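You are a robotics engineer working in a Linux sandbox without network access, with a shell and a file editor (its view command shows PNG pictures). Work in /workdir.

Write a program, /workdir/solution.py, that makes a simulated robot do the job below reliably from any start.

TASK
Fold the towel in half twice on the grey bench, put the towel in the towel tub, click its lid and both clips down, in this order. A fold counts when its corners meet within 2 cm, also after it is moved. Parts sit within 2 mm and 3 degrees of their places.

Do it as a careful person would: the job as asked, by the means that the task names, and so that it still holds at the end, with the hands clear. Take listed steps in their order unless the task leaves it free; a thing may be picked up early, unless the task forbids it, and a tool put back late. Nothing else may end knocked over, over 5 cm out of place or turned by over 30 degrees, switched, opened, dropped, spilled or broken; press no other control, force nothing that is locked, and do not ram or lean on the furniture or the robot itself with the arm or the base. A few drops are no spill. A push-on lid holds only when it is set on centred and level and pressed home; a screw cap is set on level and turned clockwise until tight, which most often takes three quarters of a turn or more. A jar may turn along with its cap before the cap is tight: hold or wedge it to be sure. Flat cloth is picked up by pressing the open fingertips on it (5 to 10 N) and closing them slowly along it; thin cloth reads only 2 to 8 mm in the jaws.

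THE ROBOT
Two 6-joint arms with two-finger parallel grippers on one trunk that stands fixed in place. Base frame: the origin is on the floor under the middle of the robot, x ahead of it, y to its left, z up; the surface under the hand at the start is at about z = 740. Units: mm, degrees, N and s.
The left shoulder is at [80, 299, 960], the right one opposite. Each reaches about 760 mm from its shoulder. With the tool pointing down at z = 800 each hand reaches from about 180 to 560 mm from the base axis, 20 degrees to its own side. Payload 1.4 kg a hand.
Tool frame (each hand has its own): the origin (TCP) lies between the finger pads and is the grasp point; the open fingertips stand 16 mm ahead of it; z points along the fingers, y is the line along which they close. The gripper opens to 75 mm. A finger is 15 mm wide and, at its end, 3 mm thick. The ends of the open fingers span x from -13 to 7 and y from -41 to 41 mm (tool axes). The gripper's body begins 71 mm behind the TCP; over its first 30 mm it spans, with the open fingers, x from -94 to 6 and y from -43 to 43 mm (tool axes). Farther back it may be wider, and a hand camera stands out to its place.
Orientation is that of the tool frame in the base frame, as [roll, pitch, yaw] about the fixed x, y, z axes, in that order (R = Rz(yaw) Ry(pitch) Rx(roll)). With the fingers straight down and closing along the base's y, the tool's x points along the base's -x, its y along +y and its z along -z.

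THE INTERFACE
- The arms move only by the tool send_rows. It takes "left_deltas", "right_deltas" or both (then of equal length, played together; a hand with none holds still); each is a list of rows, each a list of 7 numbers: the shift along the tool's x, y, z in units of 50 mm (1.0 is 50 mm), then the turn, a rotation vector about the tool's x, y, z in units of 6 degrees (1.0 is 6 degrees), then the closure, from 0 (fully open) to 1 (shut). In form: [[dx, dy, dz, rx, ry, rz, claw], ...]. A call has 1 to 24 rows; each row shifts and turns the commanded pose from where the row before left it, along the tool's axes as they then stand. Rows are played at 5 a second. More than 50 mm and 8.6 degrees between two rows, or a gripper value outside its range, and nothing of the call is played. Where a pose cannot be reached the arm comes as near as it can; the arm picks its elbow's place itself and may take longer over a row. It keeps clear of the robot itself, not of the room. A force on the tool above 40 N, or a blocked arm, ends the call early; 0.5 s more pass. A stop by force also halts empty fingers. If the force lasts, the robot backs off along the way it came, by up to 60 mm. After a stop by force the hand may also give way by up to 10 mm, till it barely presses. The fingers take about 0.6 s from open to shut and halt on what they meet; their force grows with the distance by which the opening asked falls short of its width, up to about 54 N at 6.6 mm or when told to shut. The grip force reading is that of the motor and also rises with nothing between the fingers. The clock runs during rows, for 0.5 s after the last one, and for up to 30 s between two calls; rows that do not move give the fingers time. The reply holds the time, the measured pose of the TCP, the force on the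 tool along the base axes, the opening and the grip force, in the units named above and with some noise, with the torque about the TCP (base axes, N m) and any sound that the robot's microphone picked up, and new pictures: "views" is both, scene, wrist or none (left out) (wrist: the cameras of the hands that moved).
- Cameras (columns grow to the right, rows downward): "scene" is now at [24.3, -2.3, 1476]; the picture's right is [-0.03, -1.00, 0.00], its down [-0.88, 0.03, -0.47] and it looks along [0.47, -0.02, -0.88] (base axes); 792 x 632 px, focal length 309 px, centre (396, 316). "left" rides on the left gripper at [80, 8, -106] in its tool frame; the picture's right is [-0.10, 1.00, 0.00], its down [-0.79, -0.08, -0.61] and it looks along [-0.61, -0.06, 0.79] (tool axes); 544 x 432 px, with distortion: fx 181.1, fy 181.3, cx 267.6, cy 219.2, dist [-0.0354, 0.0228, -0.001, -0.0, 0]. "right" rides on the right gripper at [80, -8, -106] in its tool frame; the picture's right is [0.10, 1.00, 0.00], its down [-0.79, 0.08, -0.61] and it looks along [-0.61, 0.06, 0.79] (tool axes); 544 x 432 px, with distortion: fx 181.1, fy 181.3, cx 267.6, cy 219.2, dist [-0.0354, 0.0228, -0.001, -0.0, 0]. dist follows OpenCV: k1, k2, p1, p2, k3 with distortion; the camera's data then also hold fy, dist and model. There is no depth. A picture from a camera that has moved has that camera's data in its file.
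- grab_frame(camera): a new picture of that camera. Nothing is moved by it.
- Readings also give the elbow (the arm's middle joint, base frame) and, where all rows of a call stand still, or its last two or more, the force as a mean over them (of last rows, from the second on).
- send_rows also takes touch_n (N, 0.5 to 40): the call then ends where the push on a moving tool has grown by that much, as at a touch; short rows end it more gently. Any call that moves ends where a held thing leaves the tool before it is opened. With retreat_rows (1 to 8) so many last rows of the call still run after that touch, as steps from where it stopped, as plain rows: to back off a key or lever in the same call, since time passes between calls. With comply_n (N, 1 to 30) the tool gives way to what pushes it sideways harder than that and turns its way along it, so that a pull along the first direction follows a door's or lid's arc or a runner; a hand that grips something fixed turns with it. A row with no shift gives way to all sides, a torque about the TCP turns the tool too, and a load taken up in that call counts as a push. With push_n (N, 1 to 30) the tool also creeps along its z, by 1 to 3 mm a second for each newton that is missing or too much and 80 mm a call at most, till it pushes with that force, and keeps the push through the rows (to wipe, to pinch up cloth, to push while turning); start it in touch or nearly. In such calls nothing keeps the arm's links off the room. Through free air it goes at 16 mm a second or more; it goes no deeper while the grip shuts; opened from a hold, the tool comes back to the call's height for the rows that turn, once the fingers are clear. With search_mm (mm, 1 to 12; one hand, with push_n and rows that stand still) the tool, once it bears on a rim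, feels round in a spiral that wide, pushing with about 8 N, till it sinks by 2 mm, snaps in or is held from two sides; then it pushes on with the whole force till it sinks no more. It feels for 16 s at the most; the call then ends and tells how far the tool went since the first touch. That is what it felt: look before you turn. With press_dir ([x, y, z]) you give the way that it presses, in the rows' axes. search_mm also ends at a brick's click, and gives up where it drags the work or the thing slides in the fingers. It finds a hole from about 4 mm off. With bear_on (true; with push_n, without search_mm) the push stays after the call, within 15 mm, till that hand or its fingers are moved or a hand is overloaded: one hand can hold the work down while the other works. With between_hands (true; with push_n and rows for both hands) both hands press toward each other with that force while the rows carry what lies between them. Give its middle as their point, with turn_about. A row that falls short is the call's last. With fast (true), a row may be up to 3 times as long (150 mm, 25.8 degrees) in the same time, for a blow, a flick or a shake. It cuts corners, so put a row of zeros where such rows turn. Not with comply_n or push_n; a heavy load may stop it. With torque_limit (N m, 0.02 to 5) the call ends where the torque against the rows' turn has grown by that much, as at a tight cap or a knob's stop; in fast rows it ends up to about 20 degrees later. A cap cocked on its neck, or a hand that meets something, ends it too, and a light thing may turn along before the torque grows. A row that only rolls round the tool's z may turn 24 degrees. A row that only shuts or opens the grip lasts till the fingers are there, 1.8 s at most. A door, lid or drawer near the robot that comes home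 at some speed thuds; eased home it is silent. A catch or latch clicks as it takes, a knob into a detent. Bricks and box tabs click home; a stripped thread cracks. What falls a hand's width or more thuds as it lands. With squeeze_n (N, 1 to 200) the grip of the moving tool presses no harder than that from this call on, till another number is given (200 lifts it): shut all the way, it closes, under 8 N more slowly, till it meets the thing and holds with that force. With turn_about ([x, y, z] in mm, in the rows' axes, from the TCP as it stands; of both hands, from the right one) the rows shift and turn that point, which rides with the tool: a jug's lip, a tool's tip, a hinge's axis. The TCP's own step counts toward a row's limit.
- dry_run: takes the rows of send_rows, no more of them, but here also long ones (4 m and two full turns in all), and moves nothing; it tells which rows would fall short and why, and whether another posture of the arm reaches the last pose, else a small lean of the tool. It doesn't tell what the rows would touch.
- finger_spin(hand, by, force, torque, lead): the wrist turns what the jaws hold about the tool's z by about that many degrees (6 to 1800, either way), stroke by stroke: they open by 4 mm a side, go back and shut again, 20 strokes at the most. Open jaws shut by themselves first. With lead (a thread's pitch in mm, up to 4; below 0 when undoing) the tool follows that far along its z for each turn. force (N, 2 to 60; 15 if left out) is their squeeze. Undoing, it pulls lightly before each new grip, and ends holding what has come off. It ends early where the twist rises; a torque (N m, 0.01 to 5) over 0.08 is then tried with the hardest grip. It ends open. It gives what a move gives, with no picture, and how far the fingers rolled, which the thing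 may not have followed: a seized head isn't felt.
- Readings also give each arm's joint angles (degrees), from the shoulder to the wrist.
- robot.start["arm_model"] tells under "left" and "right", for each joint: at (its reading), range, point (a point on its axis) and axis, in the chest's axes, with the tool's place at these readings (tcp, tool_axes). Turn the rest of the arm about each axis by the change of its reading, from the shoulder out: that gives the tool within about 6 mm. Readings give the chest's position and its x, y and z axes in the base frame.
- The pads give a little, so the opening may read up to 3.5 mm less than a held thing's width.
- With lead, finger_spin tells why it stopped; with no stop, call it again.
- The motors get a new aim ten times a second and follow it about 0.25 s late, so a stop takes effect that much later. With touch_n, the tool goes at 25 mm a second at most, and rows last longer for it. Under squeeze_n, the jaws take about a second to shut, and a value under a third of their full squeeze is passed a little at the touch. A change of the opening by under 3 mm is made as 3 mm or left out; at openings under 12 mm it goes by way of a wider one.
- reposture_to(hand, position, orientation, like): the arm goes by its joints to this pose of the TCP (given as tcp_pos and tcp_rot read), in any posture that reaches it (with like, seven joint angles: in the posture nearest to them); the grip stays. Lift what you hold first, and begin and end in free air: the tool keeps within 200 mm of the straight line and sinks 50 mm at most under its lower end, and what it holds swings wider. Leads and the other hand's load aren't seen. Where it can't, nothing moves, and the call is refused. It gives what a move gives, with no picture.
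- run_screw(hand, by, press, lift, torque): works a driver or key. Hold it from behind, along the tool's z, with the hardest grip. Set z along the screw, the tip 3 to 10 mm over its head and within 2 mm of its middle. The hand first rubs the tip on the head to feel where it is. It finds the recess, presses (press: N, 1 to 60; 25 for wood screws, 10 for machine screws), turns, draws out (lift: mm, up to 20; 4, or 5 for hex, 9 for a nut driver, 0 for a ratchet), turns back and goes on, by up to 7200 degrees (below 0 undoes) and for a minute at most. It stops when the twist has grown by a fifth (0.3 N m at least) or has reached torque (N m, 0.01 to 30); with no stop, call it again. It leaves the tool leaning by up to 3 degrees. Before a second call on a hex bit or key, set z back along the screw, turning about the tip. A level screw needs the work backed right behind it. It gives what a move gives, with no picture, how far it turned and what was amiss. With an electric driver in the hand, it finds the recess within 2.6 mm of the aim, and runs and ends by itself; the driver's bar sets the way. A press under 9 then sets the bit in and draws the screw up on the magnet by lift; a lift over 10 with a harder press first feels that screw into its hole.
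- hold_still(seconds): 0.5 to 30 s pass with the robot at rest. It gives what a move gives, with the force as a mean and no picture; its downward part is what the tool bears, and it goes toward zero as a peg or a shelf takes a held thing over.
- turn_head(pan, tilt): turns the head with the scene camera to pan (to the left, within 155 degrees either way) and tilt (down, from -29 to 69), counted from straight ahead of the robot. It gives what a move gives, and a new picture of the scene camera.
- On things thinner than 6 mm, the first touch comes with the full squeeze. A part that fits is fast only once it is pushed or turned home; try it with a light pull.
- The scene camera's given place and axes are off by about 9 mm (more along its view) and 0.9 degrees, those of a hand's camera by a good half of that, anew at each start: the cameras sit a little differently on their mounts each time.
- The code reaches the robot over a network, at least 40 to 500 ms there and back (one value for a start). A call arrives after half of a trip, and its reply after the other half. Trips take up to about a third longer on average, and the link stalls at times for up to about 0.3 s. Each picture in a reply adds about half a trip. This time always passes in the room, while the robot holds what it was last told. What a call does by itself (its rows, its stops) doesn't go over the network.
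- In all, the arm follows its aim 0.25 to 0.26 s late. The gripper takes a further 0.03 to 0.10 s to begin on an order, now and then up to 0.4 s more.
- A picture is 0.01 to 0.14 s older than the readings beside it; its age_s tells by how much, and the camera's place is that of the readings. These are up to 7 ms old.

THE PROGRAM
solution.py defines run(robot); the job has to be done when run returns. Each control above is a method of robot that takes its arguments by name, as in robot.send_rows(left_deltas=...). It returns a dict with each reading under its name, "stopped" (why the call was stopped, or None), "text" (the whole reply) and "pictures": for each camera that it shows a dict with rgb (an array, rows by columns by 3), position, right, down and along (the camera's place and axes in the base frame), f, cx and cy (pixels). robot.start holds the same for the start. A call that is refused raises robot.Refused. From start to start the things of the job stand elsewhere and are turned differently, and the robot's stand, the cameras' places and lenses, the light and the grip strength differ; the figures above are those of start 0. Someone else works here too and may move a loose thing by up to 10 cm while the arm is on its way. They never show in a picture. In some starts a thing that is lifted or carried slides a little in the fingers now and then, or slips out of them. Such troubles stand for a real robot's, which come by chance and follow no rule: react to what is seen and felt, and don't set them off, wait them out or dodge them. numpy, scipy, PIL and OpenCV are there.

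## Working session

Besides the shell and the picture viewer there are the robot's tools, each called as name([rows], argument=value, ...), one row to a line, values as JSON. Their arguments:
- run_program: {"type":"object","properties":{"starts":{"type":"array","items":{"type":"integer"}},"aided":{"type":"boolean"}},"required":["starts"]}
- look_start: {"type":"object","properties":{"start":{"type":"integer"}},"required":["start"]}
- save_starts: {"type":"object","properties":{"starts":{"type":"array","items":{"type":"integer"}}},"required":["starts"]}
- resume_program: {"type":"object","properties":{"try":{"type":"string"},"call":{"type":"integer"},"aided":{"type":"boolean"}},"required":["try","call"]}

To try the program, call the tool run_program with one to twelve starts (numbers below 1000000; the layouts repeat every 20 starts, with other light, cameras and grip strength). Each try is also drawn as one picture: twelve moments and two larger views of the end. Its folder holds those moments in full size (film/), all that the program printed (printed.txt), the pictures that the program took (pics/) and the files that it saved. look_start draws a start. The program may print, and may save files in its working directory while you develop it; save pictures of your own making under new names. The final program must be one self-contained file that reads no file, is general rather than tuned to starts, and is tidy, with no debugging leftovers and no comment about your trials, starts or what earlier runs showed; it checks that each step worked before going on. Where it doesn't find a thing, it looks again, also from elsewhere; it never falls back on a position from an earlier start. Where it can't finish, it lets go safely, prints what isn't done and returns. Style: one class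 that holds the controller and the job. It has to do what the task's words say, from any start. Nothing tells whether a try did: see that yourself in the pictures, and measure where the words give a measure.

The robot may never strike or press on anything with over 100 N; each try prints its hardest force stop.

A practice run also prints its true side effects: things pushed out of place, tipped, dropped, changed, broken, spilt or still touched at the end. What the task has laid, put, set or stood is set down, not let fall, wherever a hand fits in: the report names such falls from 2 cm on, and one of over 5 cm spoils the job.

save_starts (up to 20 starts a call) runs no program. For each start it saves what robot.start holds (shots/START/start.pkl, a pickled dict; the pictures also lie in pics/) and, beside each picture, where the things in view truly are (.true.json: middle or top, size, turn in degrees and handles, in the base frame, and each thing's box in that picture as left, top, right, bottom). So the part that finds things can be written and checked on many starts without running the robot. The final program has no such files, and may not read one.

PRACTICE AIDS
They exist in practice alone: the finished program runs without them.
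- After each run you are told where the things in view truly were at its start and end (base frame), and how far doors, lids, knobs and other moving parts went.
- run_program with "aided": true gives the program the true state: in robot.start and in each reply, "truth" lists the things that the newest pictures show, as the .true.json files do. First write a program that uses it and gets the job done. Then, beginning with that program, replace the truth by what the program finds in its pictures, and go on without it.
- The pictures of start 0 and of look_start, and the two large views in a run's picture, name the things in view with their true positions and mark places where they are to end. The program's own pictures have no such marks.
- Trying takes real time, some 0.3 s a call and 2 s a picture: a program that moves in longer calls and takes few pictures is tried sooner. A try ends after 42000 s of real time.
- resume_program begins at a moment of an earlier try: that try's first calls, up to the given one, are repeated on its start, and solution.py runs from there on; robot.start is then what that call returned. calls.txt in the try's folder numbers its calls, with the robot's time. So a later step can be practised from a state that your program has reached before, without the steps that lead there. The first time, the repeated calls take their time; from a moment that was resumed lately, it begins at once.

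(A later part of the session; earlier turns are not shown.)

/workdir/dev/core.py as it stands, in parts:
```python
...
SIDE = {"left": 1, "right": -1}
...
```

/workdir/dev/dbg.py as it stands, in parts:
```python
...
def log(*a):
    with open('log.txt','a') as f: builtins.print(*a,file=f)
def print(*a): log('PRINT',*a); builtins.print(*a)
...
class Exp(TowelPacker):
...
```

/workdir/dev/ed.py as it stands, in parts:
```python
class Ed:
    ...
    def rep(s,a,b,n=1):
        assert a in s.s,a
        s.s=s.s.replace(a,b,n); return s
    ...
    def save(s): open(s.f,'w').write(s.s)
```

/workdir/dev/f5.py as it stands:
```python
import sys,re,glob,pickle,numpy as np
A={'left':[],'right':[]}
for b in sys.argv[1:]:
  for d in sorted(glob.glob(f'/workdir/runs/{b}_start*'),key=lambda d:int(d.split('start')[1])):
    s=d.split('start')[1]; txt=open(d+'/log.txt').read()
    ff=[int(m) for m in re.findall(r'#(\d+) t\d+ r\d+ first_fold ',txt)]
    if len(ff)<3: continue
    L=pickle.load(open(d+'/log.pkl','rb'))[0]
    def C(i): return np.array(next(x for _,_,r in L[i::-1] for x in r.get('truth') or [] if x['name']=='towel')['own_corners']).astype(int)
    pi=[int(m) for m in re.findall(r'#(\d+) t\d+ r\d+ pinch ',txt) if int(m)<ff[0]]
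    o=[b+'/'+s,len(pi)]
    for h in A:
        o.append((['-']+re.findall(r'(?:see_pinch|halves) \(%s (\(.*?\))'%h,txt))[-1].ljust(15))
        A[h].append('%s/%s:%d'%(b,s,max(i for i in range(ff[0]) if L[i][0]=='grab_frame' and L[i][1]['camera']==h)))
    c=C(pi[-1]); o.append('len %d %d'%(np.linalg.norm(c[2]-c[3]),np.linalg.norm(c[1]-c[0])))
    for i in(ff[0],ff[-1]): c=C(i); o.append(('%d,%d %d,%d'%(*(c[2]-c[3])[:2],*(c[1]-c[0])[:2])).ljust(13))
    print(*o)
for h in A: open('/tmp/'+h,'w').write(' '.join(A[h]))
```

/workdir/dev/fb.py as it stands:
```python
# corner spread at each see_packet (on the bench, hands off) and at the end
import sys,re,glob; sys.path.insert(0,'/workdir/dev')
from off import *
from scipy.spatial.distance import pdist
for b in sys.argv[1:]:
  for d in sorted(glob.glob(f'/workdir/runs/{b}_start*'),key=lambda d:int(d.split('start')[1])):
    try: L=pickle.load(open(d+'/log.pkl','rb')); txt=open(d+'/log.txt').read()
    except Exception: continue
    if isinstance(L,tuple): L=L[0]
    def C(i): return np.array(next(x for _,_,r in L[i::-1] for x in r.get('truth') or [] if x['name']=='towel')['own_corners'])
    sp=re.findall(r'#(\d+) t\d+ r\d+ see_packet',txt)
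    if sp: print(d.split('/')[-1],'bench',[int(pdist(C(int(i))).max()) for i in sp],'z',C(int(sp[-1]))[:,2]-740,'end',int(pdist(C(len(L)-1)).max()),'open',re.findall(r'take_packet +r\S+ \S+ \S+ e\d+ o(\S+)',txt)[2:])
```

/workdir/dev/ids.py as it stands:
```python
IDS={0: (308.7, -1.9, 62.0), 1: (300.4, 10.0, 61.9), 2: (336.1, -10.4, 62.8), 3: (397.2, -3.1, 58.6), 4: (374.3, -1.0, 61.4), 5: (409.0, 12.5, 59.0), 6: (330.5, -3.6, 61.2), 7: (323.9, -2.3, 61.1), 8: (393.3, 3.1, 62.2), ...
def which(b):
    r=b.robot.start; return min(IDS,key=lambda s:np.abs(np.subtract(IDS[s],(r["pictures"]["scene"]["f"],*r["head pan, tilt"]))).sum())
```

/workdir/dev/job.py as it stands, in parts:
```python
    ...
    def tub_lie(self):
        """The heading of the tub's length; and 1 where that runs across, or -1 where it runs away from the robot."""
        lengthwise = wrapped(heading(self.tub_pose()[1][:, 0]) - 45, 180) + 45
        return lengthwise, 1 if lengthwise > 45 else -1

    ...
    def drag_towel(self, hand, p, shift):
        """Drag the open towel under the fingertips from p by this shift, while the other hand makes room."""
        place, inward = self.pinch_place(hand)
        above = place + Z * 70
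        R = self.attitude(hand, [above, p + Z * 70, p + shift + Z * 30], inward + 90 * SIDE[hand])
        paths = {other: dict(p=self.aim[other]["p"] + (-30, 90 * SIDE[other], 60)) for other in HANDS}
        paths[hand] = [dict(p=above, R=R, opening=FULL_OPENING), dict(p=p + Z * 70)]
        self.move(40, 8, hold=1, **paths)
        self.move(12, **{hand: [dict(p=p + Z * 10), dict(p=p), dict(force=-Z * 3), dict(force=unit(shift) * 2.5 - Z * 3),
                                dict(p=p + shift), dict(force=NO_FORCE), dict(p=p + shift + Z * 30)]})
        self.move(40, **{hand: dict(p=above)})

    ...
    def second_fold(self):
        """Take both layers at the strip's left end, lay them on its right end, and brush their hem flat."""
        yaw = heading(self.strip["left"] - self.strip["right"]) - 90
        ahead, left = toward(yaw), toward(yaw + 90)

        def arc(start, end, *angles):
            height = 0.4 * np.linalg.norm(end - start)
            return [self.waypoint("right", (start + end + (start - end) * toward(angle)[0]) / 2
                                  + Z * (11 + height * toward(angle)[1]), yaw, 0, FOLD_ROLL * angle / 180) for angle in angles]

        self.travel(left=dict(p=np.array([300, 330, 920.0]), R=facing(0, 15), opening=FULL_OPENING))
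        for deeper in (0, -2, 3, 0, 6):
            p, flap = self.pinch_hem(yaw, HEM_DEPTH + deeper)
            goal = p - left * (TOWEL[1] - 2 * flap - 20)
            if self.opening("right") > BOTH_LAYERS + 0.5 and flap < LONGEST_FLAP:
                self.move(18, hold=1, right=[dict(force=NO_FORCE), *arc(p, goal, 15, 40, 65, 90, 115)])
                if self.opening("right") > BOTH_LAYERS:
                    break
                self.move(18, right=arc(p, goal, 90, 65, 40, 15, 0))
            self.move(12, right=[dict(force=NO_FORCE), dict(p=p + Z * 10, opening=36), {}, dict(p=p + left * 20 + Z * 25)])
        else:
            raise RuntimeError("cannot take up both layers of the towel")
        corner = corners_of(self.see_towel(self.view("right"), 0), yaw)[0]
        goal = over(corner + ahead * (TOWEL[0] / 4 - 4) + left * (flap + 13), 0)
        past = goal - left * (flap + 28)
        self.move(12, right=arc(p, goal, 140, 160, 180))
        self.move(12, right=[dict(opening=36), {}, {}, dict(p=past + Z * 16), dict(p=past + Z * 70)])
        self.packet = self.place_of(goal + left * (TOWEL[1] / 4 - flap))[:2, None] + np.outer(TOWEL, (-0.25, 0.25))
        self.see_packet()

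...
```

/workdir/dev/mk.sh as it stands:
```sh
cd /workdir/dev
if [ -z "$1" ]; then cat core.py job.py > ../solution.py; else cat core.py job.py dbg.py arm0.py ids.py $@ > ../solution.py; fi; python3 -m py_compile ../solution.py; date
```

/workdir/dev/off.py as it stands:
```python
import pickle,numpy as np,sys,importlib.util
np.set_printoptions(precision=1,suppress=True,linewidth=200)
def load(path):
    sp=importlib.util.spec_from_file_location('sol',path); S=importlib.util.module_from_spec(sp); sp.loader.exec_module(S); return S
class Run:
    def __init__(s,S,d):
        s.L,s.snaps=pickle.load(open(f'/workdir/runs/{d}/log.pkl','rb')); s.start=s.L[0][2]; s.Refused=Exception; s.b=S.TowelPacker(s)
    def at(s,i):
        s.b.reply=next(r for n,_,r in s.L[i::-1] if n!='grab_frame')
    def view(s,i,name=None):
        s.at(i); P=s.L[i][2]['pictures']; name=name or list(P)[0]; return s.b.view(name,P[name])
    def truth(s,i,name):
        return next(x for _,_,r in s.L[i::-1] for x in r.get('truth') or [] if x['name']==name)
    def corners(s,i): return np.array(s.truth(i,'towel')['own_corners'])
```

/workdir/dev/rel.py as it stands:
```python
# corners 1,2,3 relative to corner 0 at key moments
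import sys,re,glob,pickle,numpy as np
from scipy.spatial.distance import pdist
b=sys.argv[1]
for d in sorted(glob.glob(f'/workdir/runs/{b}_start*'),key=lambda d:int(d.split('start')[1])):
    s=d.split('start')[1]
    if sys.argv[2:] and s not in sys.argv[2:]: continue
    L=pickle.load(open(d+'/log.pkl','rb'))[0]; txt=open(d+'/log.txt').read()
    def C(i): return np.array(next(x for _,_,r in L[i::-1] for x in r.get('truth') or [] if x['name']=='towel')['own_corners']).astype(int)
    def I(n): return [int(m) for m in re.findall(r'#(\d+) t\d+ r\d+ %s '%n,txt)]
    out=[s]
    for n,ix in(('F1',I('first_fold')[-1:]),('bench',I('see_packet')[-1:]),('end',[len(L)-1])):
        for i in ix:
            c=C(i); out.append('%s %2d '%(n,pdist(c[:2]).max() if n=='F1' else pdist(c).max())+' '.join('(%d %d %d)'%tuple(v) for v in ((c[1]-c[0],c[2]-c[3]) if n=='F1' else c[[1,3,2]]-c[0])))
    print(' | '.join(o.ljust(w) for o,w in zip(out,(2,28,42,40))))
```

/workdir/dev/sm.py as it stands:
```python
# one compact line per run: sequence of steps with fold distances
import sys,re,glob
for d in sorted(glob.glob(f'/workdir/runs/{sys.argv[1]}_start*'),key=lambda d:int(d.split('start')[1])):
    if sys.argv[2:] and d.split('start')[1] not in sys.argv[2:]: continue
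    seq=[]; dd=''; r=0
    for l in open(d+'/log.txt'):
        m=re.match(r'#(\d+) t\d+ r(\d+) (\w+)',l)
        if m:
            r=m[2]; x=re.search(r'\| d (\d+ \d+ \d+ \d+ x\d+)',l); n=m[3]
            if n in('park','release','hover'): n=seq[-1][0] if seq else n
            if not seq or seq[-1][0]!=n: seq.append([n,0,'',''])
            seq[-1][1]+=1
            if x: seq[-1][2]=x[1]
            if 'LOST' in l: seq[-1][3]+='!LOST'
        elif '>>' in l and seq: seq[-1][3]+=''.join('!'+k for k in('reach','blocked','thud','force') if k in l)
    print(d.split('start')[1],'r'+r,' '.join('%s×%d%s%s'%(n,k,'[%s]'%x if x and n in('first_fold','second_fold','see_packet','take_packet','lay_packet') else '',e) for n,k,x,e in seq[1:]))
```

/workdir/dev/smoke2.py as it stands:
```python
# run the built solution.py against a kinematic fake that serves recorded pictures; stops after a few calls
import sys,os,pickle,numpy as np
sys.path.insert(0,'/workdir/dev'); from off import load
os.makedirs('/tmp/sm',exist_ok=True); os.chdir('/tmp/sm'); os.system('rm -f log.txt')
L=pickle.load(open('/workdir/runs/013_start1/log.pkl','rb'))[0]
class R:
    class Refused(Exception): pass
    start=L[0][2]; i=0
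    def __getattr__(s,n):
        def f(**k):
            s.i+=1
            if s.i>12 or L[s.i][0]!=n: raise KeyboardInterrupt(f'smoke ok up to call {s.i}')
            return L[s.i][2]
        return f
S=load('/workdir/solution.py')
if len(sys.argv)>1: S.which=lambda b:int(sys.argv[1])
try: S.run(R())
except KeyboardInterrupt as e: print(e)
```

```bash
cd /workdir/dev; python3 rel.py 025; python3 fb.py 025; python3 f2.py 025; python3 f5.py 025; python3 sm.py 025
```

```text
63 | F1  8 (6 3 -5) (4 1 -1)      | bench 12 (6 3 -4) (1 -1 2) (3 6 8)         | end 11 (5 2 -6) (-1 3 1) (1 9 2)        
66 | F1  5 (5 1 -2) (6 3 -1)      | bench 15 (5 2 -2) (-3 1 5) (2 6 13)        | end 14 (7 -3 2) (-4 6 -2) (0 6 -4)      
67 | F1  7 (5 3 -5) (7 4 -1)      | bench 12 (5 4 -4) (-3 3 2) (1 7 7)         | end 11 (4 -4 3) (-5 2 -1) (-2 1 -3)     
68 | F1  5 (3 1 -4) (5 4 -1)      | bench 14 (3 2 -5) (3 -6 1) (8 -2 8)        | end 20 (4 -3 3) (1 15 -2) (5 17 -3)     
69 | F1  5 (2 2 -5) (6 3 -1)      | bench 19 (2 2 -4) (-1 3 3) (1 11 13)       | end 18 (0 2 -4) (-2 11 1) (-2 18 3)     
71 | F1 10 (6 7 -5) (5 5 -1)      | bench 15 (5 6 -4) (1 -1 3) (5 6 11)        | end 15 (6 -6 5) (-2 6 -1) (-1 4 -3)     
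72 | F1  7 (3 4 -5) (6 4 -1)      | bench 15 (3 4 -4) (9 -5 2) (14 -1 5)       | end 12 (2 3 -5) (8 -1 0) (12 2 1)       
74 | F1  9 (7 3 -5) (6 2 0)       | bench 16 (7 3 -5) (4 -2 4) (9 4 11)        | end 12 (9 0 4) (2 9 -1) (6 8 -2)        
75 | F1  9 (6 5 -6) (8 2 0)       | bench 20 (5 6 -7) (3 -3 0) (9 6 13)        | end 12 (5 -6 5) (2 5 0) (5 3 -2)        
77 | F1  7 (6 1 -4) (5 4 -1)      | bench 16 (5 2 -5) (-2 -3 2) (3 2 11)       | end  9 (4 2 -4) (-3 1 2) (1 4 3)        
025_start63 bench [11, 12] z [ 3. -1. 11.  5.] end 11 open ['4.7', '4.7', '4.7']
025_start66 bench [31, 15] z [-2. -4. 11.  3.] end 14 open ['4.9', '4.8', '4.8']
025_start67 bench [17, 12] z [ 2. -2.  9.  4.] end 11 open ['4.9', '4.5', '4.5']
025_start68 bench [14] z [ 3. -2. 11.  4.] end 20 open ['4.7', '4.7', '4.7']
025_start69 bench [19] z [ 2. -2. 15.  5.] end 18 open ['4.8', '4.6', '4.6']
025_start71 bench [14, 15] z [ 1. -3. 12.  4.] end 15 open ['4.8', '4.5', '4.8']
025_start72 bench [15, 15, 15] z [ 3. -1.  8.  5.] end 12 open ['9.9', '30.0', '75.0', '24.9', '6.9', '4.8', '4.8']
025_start74 bench [16] z [ 3. -2. 14.  7.] end 12 open ['4.6', '4.6', '4.6']
025_start75 bench [17, 20] z [ 4. -3. 17.  4.] end 12 open ['4.8', '4.6', '4.6']
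025_start77 bench [16] z [ 3. -2. 14.  5.] end 9 open ['4.8', '4.8', '4.8']
025 63 hem [8 7] x 77 moved [8 6 6] o 4.7 4.3 mid [24 23] end [18 14] [19 25] z 15 drag -19 res [ 5 -2] [4 2]
025 66 hem [17 14] x 77 moved [9 6 8] o 4.7 4.3 mid [29 30] end [27 24] [13 23] z 10 drag -33 res [-8 -8] [ 4 -2]
025 67 hem [19 15] x 85 moved [11  8  9] o 4.5 4.2 mid [33 34] end [30 28] [16 23] z 12 drag -26 res [6 2] [ 1 -4]
025 68 hem [15 11] x 79 moved [7 6 8] o 4.7 4.3 mid [29 30] end [25 22] [16 22] z 13 drag -26 res [-2 -6] [8 3]
025 69 hem [8 6] x 76 moved [10  7  8] o 4.8 4.6 mid [15 14] end [17  8] [21 27] z 10 drag -43 res [11  3] [ 1 -1]
025 71 hem [12  7] x 76 moved [12  7  9] o 6.0 4.2 mid [27 27] end [22 19] [14 21] z 12 drag -26 res [ 5 -2] [6 2]
025 72 hem [23 19] x 72 moved [13 10 10] o 6.3 4.2 mid [43 43] end [37 35] [18 25] z 8 drag -34 res [-1 -6] [14 10]
025 74 hem [14 12] x 74 moved [10  8  9] o 4.6 4.3 mid [28 29] end [25 22] [14 20] z 12 drag -31 res [ 4 -2] [9 4]
025 75 hem [20 18] x 82 moved [7 5 6] o 4.6 4.2 mid [34 36] end [32 30] [15 23] z 12 drag -11 res [ 6 -4] [9 3]
025 77 hem [19 15] x 71 moved [9 6 8] o 4.6 4.4 mid [33 34] end [28 26] [18 26] z 11 drag -28 res [ 2 -3] [ 3 -2]
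025/63 1 (127 129 10.4)  (133 131 6.6)   len 260 261 6,2 10,0      4,1 6,3      
025/66 1 (130 126 8.1)   (133 130 5.0)   len 259 261 8,3 6,-1      6,3 5,1      
025/67 1 (131 127 1.3)   (133 130 5.5)   len 261 262 8,5 7,3       7,4 5,3      
025/68 2 (129 129 -0.45) (132 131 4.0)   len 260 262 11,3 7,3      5,4 3,1      
025/69 3 (131 126 4.9)   (134 132 0.49)  len 260 265 16,-5 11,-2   6,3 2,2      
025/71 1 (130 128 9.3)   (133 129 6.8)   len 260 261 15,4 17,7     5,5 6,7      
025/72 2 (130 132 3.1)   (134 134 0.29)  len 263 264 11,3 5,3      6,4 3,4      
025/74 1 (129 128 8.1)   (132 131 5.8)   len 259 262 11,4 5,3      6,2 7,3      
025/75 1 (129 126 9.9)   (132 132 5.7)   len 261 261 1,5 6,4       8,2 6,5      
025/77 1 (129 127 0.45)  (135 132 6.0)   len 261 266 9,3 10,2      5,4 6,1      
63 r1660 drag_towel×12!reach!reach!reach press×2 pinch×1 first_fold×3[8 4 358 356 x359] second_fold×1 pinch_hem×1 press×1 pinch×1 second_fold×3[8 8 3 11 x8] see_packet×1 slide_packet×2 see_packet×2 take_tub×2 take_packet×5[7 12 33 42 x42] fetch_tub×3 lay_packet×4[7 5 4 10 x9] take_handle×2 set_lid×6 slide_tub×2 close_clip×16 take_handle×2 slide_tub×3
66 r1677 drag_towel×4 press×1 pinch×1 first_fold×3[5 6 356 358 x359] second_fold×1 pinch_hem×1 press×1 pinch×1 second_fold×3[6 17 14 30 x29] see_packet×1[6 18 13 31 x29] slide_packet×2 see_packet×2 take_tub×2 take_packet×5[6 10 9 19 x16] fetch_tub×3 lay_packet×4[7 4 8 12 x14] take_handle×2 set_lid×6 slide_tub×2 close_clip×16 take_handle×2 slide_tub×3
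67 r1522 drag_towel×4 press×1 pinch×1 first_fold×3[7 8 357 358 x361] second_fold×1 pinch_hem×1 press×1 pinch×1 second_fold×3[7 11 5 17 x14] see_packet×1 slide_packet×2 see_packet×2 take_tub×2 take_packet×5[9 4 7 13 x15] fetch_tub×3 lay_packet×4[7 3 5 10 x12] take_handle×2 set_lid×6 slide_tub×2 close_clip×16 take_handle×2 slide_tub×3
68 r2201 drag_towel×4 press×1 pinch×3 drag_towel×4 press×1 pinch×1 first_fold×3[5 6 355 358 x359] second_fold×1 pinch_hem×1 press×1 pinch×1 second_fold×3[6 9 6 14 x11] see_packet×2 take_tub×2 take_packet×5[6 9 8 19 x16] fetch_tub×3 lay_packet×4[6 4 14 19 x18] take_handle×6 set_lid×7 slide_tub×2 close_clip×16 take_handle×2 slide_tub×3
69 r2308 drag_towel×4 press×1 pinch×3 drag_towel×4 press×1 pinch×3 press×1 pinch×1 first_fold×3[5 6 356 357 x359] second_fold×1 pinch_hem×1 press×1 pinch×1 second_fold×3[4 12 4 19 x17] see_packet×2 take_tub×2 take_packet×5[5 34 8 44 x41] fetch_tub×3 lay_packet×4[4 7 12 18 x19] take_handle×2 set_lid×6 slide_tub×2 close_clip×15 take_handle×2 slide_tub×3
71 r1599 drag_towel×4 press×2 pinch×1 first_fold×3[10 7 357 355 x362] second_fold×1 pinch_hem×1 press×1 pinch×1 second_fold×3[8 12 3 14 x12] see_packet×1 slide_packet×2 see_packet×2 take_tub×2 take_packet×5[7 5 35 37 x37] fetch_tub×3 lay_packet×4[9 2 5 14 x13] take_handle×2 set_lid×6 slide_tub×2 close_clip×16 take_handle×2 slide_tub×3
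72 r1903 drag_towel×4 press×2 pinch×3 press×1 pinch×1 first_fold×3[7 7 357 357 x361] second_fold×1 pinch_hem×1 press×1 pinch×1 second_fold×3[6 8 11 15 x15] see_packet×2 take_tub×2 take_packet×4[6 6 11 15 x15] see_packet×1 slide_packet×2 see_packet×1 take_packet×5[6 6 21 27 x25] fetch_tub×3 lay_packet×4[6 5 8 11 x12] take_handle×2 set_lid×7 slide_tub×2 close_clip×16 take_handle×6 slide_tub×3
74 r1643 drag_towel×4 press×1 pinch×1 first_fold×3[9 6 357 356 x359] second_fold×1 pinch_hem×1 press×1 pinch×1 second_fold×3[9 10 6 16 x14] see_packet×2 take_tub×2 take_packet×5[9 8 21 29 x27] fetch_tub×3 lay_packet×4[9 4 9 10 x12] take_handle×2 set_lid×7 slide_tub×2 close_clip×17 take_handle×2 slide_tub×3
75 r1805 drag_towel×4 press×2 pinch×1 first_fold×3[9 8 357 354 x359] second_fold×1 pinch_hem×1 press×1 pinch×1 second_fold×3[8 16 5 17 x15] see_packet×1 slide_packet×2 see_packet×2 take_tub×2 take_packet×5[9 8 27 35 x32] fetch_tub×3 lay_packet×4[9 3 4 11 x12] take_handle×2 set_lid×6 slide_tub×2 close_clip×17 take_handle×2 slide_tub×3
77 r1540 drag_towel×4 press×2 pinch×1 first_fold×3[7 6 356 359 x360] second_fold×1 pinch_hem×1 press×1 pinch×1 second_fold×3[7 11 4 16 x11] see_packet×2 take_tub×2 take_packet×5[7 19 13 33 x30] fetch_tub×3 lay_packet×4[6 4 4 8 x10] take_handle×2 set_lid×7 slide_tub×2 close_clip×15 take_handle×2 slide_tub×3
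```

```bash
cd /workdir/dev; grep -n -B3 -A3 "reach" ../runs/025_start63/log.txt | cut -c1-200 | head -50; echo; grep -A14 "pinch_hem (" ../runs/025_start66/log.txt | cut -c1-200; cat pm.py; cat rel.py
```

```text
22-    see_side (left 278)
23-    see_side (right 296)
24-#18 t48 r181 drag_towel  l(399 24.4 107) e4 o39.2 r(336 -133 71) e2 o74.9 | 
25:   >> 19 ['right hand out of reach: row 16 (row 16: the arm would meet the other arm; short by 7.0 mm and 0.0 degrees)']
26:   >> 20 ['right hand out of reach: row 1 (row 1: the arm would meet the other arm; short by 16.0 mm and 1.0 degrees)']
27:   >> 21 ['right hand out of reach: row 1 (row 1: the arm would meet the other arm; short by 26.0 mm and 1.0 degrees)']
28-#21 t54 r225 drag_towel  r(298 -133 4.8) e0 o74.9 | d 296 296 357 352 x465 c0(259 -384 743) c3(272 -27.0 741) top 746
29-#22 t56 r236 drag_towel  r(448 -338 77) e6 o74.9 | 
30-#23 t60 r246 hover  l(430 -62 43) e9 o39.2 r(447 -339 57) e7 o40.0 | 

    pinch_hem (((408 -14.7 740) 29.4) 4.7)
#29 t76 r523 second_fold  r(404 -215 109) e3 o4.3 | d 6 5 188 185 x188 c0(323 -340 743) c3(337 -185 850) top 869
#31 t80 r554 second_fold  r(399 -304 10.3) e2 o4.3 | d 5 12 58 57 x59 c0(325 -335 743) c3(329 -280 763) top 777
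#32 t84 r588 second_fold  r(396 -357 66) e5 o36.3 | d 6 17 14 30 x29 c0(322 -368 717) c3(320 -376 729) top 752
#33 t87 r597 see_packet  r(421 -240 110) e2 o75.0 | d 6 18 13 31 x29 c0(322 -368 718) c3(320 -376 729) top 752
    see_packet ((325 480) (-26.1 149))(156 176)
#35 t89 r603 slide_packet  r(398 -298 21.1) e2 o75.0 | 
#36 t93 r631 slide_packet  r(395 -288 25.7) e5 o75.0 | d 5 10 5 15 x14 c0(323 -371 738) c3(320 -370 743) top 757
#37 t95 r636 see_packet  r(422 -290 110) e2 o75.0 | 
    see_packet ((324 481) (-24.0 158))(157 182)
#39 t98 r644 park  l(260 558 238) e3 o75.0 | 
    refine (scene (tub) 0.71)(620 160 -12.3)
    refine (scene (lid) 0.83)(338 172 -0.00 -0.00 0.00 88)
#41 t103 r658 take_tub  l(598 208 131) e4 o45.0 | 
    refine (left (tub) 0.61)(614 164 -11.7)
# montage by call index: pm.py cols crop(l,t,r,b|-) scale run:idx[,idx..] ...   idx may be "name+k": k-th picture after ...
import sys,pickle,numpy as np
from PIL import Image,ImageDraw
cols=int(sys.argv[1]); crop=None if sys.argv[2]=='-' else tuple(map(int,sys.argv[2].split(','))); sc=float(sys.argv[3]); ims=[]
for a in sys.argv[4:]:
    r,ix=a.split(':'); b,s=r.split('/'); L=pickle.load(open(f'/workdir/runs/{b}_start{s}/log.pkl','rb'))[0]
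    for i in map(int,ix.split(',')):
        while not L[i][2].get('pictures'): i+=1
        n,p=list(L[i][2]['pictures'].items())[0]; im=Image.fromarray(np.uint8(p['rgb']))
        if n=='scene': im=im.crop((210,170,560,448)).resize((544,432),Image.BICUBIC)
        if crop: im=im.crop(crop) if n!='scene' else im.resize((crop[2]-crop[0],crop[3]-crop[1]))
        im=im.resize((int(im.width*sc),int(im.height*sc)),Image.BICUBIC); ImageDraw.Draw(im).text((3,3),f'{s} #{i} {n}',fill='red'); ims.append(im)
w,h=ims[0].size; W=Image.new('RGB',(w*cols,h*((len(ims)+cols-1)//cols)))
for i,im in enumerate(ims): W.paste(im,(i%cols*w,i//cols*h))
W.save('/workdir/pics/z.png')
# corners 1,2,3 relative to corner 0 at key moments
import sys,re,glob,pickle,numpy as np
from scipy.spatial.distance import pdist
b=sys.argv[1]
for d in sorted(glob.glob(f'/workdir/runs/{b}_start*'),key=lambda d:int(d.split('start')[1])):
    s=d.split('start')[1]
    if sys.argv[2:] and s not in sys.argv[2:]: continue
    L=pickle.load(open(d+'/log.pkl','rb'))[0]; txt=open(d+'/log.txt').read()
    def C(i): return np.array(next(x for _,_,r in L[i::-1] for x in r.get('truth') or [] if x['name']=='towel')['own_corners']).astype(int)
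    def I(n): return [int(m) for m in re.findall(r'#(\d+) t\d+ r\d+ %s '%n,txt)]
    out=[s]
    for n,ix in(('F1',I('first_fold')[-1:]),('bench',I('see_packet')[-1:]),('end',[len(L)-1])):
        for i in ix:
            c=C(i); out.append('%s %2d '%(n,pdist(c[:2]).max() if n=='F1' else pdist(c).max())+' '.join('(%d %d %d)'%tuple(v) for v in ((c[1]-c[0],c[2]-c[3]) if n=='F1' else c[[1,3,2]]-c[0])))
    print(' | '.join(o.ljust(w) for o,w in zip(out,(2,28,42,40))))
```

```bash
cd /workdir/dev; cat ed.py; python3 - <<'E'
from ed import Ed
e=Ed('job.py')
e.rep('(-30, 90 * SIDE[other], 60)','(-30, 140 * SIDE[other], 60)')
e.rep('left * (flap + 13), 0)','left * (flap + 13.5 - 2 * self.tub_lie()[1]), 0)')
e.save()
E
cat > v5.py <<'E'
def variant(b):
    Exp.EXTRA={'lay_packet':['right']}
    kind=int(abs(b.robot.start['pictures']['scene']['position'][0])*10+abs(b.robot.start['left_tcp_pos'][0])*10)%4
    print('kind',['fake flat','fake lifted','deep','shallow'][kind])
    n={}
    def opening(s,hand):
        name=sys._getframe(1).f_code.co_name; n[name]=n.get(name,0)+1
        if (name,n[name]) in {('second_fold',{0:1,1:2}.get(kind)),('holds_all',1+kind%2)}: log('FORCED',name); return 2.5
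        return s.reply[hand+'_opening']
    Exp.opening=opening
    old=Exp.pinch_hem
    def pinch_hem(s,yaw,depth):
        n['hem']=n.get('hem',0)+1
        return old(s,yaw,depth+({2:13,3:-14}.get(kind,0) if n['hem']==1 else 0))
    Exp.pinch_hem=pinch_hem
E
sh mk.sh v5.py; python3 smoke2.py | tail -2; python3 mock.py 2>&1 | tail -25 | cut -c1-160; ls ../shots | tr '\n' ' '
```

```text
class Ed:
    def __init__(s,f): s.f='/workdir/dev/'+f; s.s=open(s.f).read()
    def rep(s,a,b,n=1):
        assert a in s.s,a
        s.s=s.s.replace(a,b,n); return s
    def cut(s,a,b,new=''):
        i=s.s.index(a); j=s.s.index(b,i+1) if b else len(s.s); s.s=s.s[:i]+new+s.s[j:]; return s
    def save(s): open(s.f,'w').write(s.s)
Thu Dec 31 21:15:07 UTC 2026
kind shallow
smoke ok up to call 9
0 t221 home [-11.   0.] 0 ['lay_packet: T*[380. -65.] tilt 15/14', 'set_lid: lid [  0.  -0. -51.] 0']
1 t220 home [-10.   0.] -0 ['lay_packet: T*[380. -40.] tilt 15/14', 'set_lid: lid [  0.  -0. -51.] 0']
2 t217 home [-10.   0.] -0 ['lay_packet: T*[ 380. -114.] tilt 15/14', 'set_lid: lid [ -0.   0. -51.] 0']
3 t236 home [-11.   0.] 0 ['second_fold: jump left [480.7 -40.2 887.8] [ -1.4 -16.5  30.1 -13.4   2.4   5.7]', 'lay_packet: T*[ 399. -138.] tilt 15/14', 'set_li
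4 t219 home [-13.   1.] -0 ['lay_packet: T*[ 380. -125.] tilt 15/14', 'set_lid: lid [ -0.   0. -51.] 0']
5 t232 home [-13.  -0.] 0 ['park: stand left [341.7 113.6 895.3]', 'lay_packet: T*[390. -30.] tilt 15/14', 'set_lid: lid [ -0.   0. -51.] -0']
6 t226 home [-12.   1.] -0 ['lay_packet: stand right [ 329.2 -121.8  802.5]', 'lay_packet: T*[ 380. -108.] tilt 15/14', 'set_lid: lid [ -0.   0. -51.] -0']
7 t225 home [-13.   1.] -0 ['lay_packet: stand right [ 329.2 -139.7  802.5]', 'lay_packet: T*[ 380. -126.] tilt 15/14', 'set_lid: lid [ -0.   0. -51.] -0']
8 t229 home [-10.  -0.] 0 ['lay_packet: stand right [321.9 -86.8 792.5]', 'lay_packet: T*[380. -73.] tilt 15/14', 'set_lid: lid [ -0.   0. -51.] -0']
9 t239 home [-12.  -0.] 0 ['lay_packet: T*[394. -30.] tilt 15/14', 'set_lid: lid [ -0.   0. -51.] 0']
10 t219 home [-10.  -0.] -0 ['lay_packet: T*[ 380. -133.] tilt 15/14', 'set_lid: lid [ -0.   0. -51.] 0']
11 t242 home [-12.   0.] -0 ['lay_packet: T*[ 397. -102.] tilt 15/14', 'set_lid: lid [ -0.   0. -51.] -0']
12 t221 home [-10.   0.] -0 ['lay_packet: T*[380. -65.] tilt 15/14', 'set_lid: lid [  0.  -0. -51.] 0']
13 t230 home [-12.  -0.] 0 ['lay_packet: T*[397. -30.] tilt 15/14', 'set_lid: lid [ -0.   0. -51.] -0']
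14 t227 home [-13.   1.] -0 ['lay_packet: T*[390. -71.] tilt 15/14', 'set_lid: lid [ -0.   0. -51.] -0']
15 t244 home [-11.   0.] -0 ['second_fold: jump left [503.6   5.7 887.8] [ -1.3 -16.7  30.6 -14.5   2.4   6.1]', 'lay_packet: T*[439. -97.] tilt 15/14', 'set_li
16 t220 home [-10.   0.] -0 ['lay_packet: T*[380. -65.] tilt 15/14', 'set_lid: lid [  0.  -0. -51.] 0']
17 t221 home [-13.   1.] -0 ['lay_packet: T*[ 380. -138.] tilt 15/14', 'set_lid: lid [ -0.   0. -51.] 0']
18 t240 home [-12.  -0.] 0 ['lay_packet: T*[400. -30.] tilt 15/14', 'set_lid: lid [ -0.   0. -51.] 0']
19 t220 home [-11.   0.] -0 ['lay_packet: T*[ 380. -145.] tilt 15/14', 'set_lid: lid [ -0.   0. -51.] 0']
0 1 10 11 12 13 14 15 16 17 18 19 2 20 21 22 23 24 25 26 27 28 29 3 30 31 32 33 34 35 36 37 38 39 4 5 6 7 8 9 
```

```bash
cd /workdir/dev; cat >> v5.py <<'E'
    Exp.put_lid_on=Exp.close_clips=Exp.return_tub=lambda s:None
E
sh mk.sh v5.py; python3 smoke2.py | tail -1
```

```text
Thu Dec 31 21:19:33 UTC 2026
smoke ok up to call 9
```

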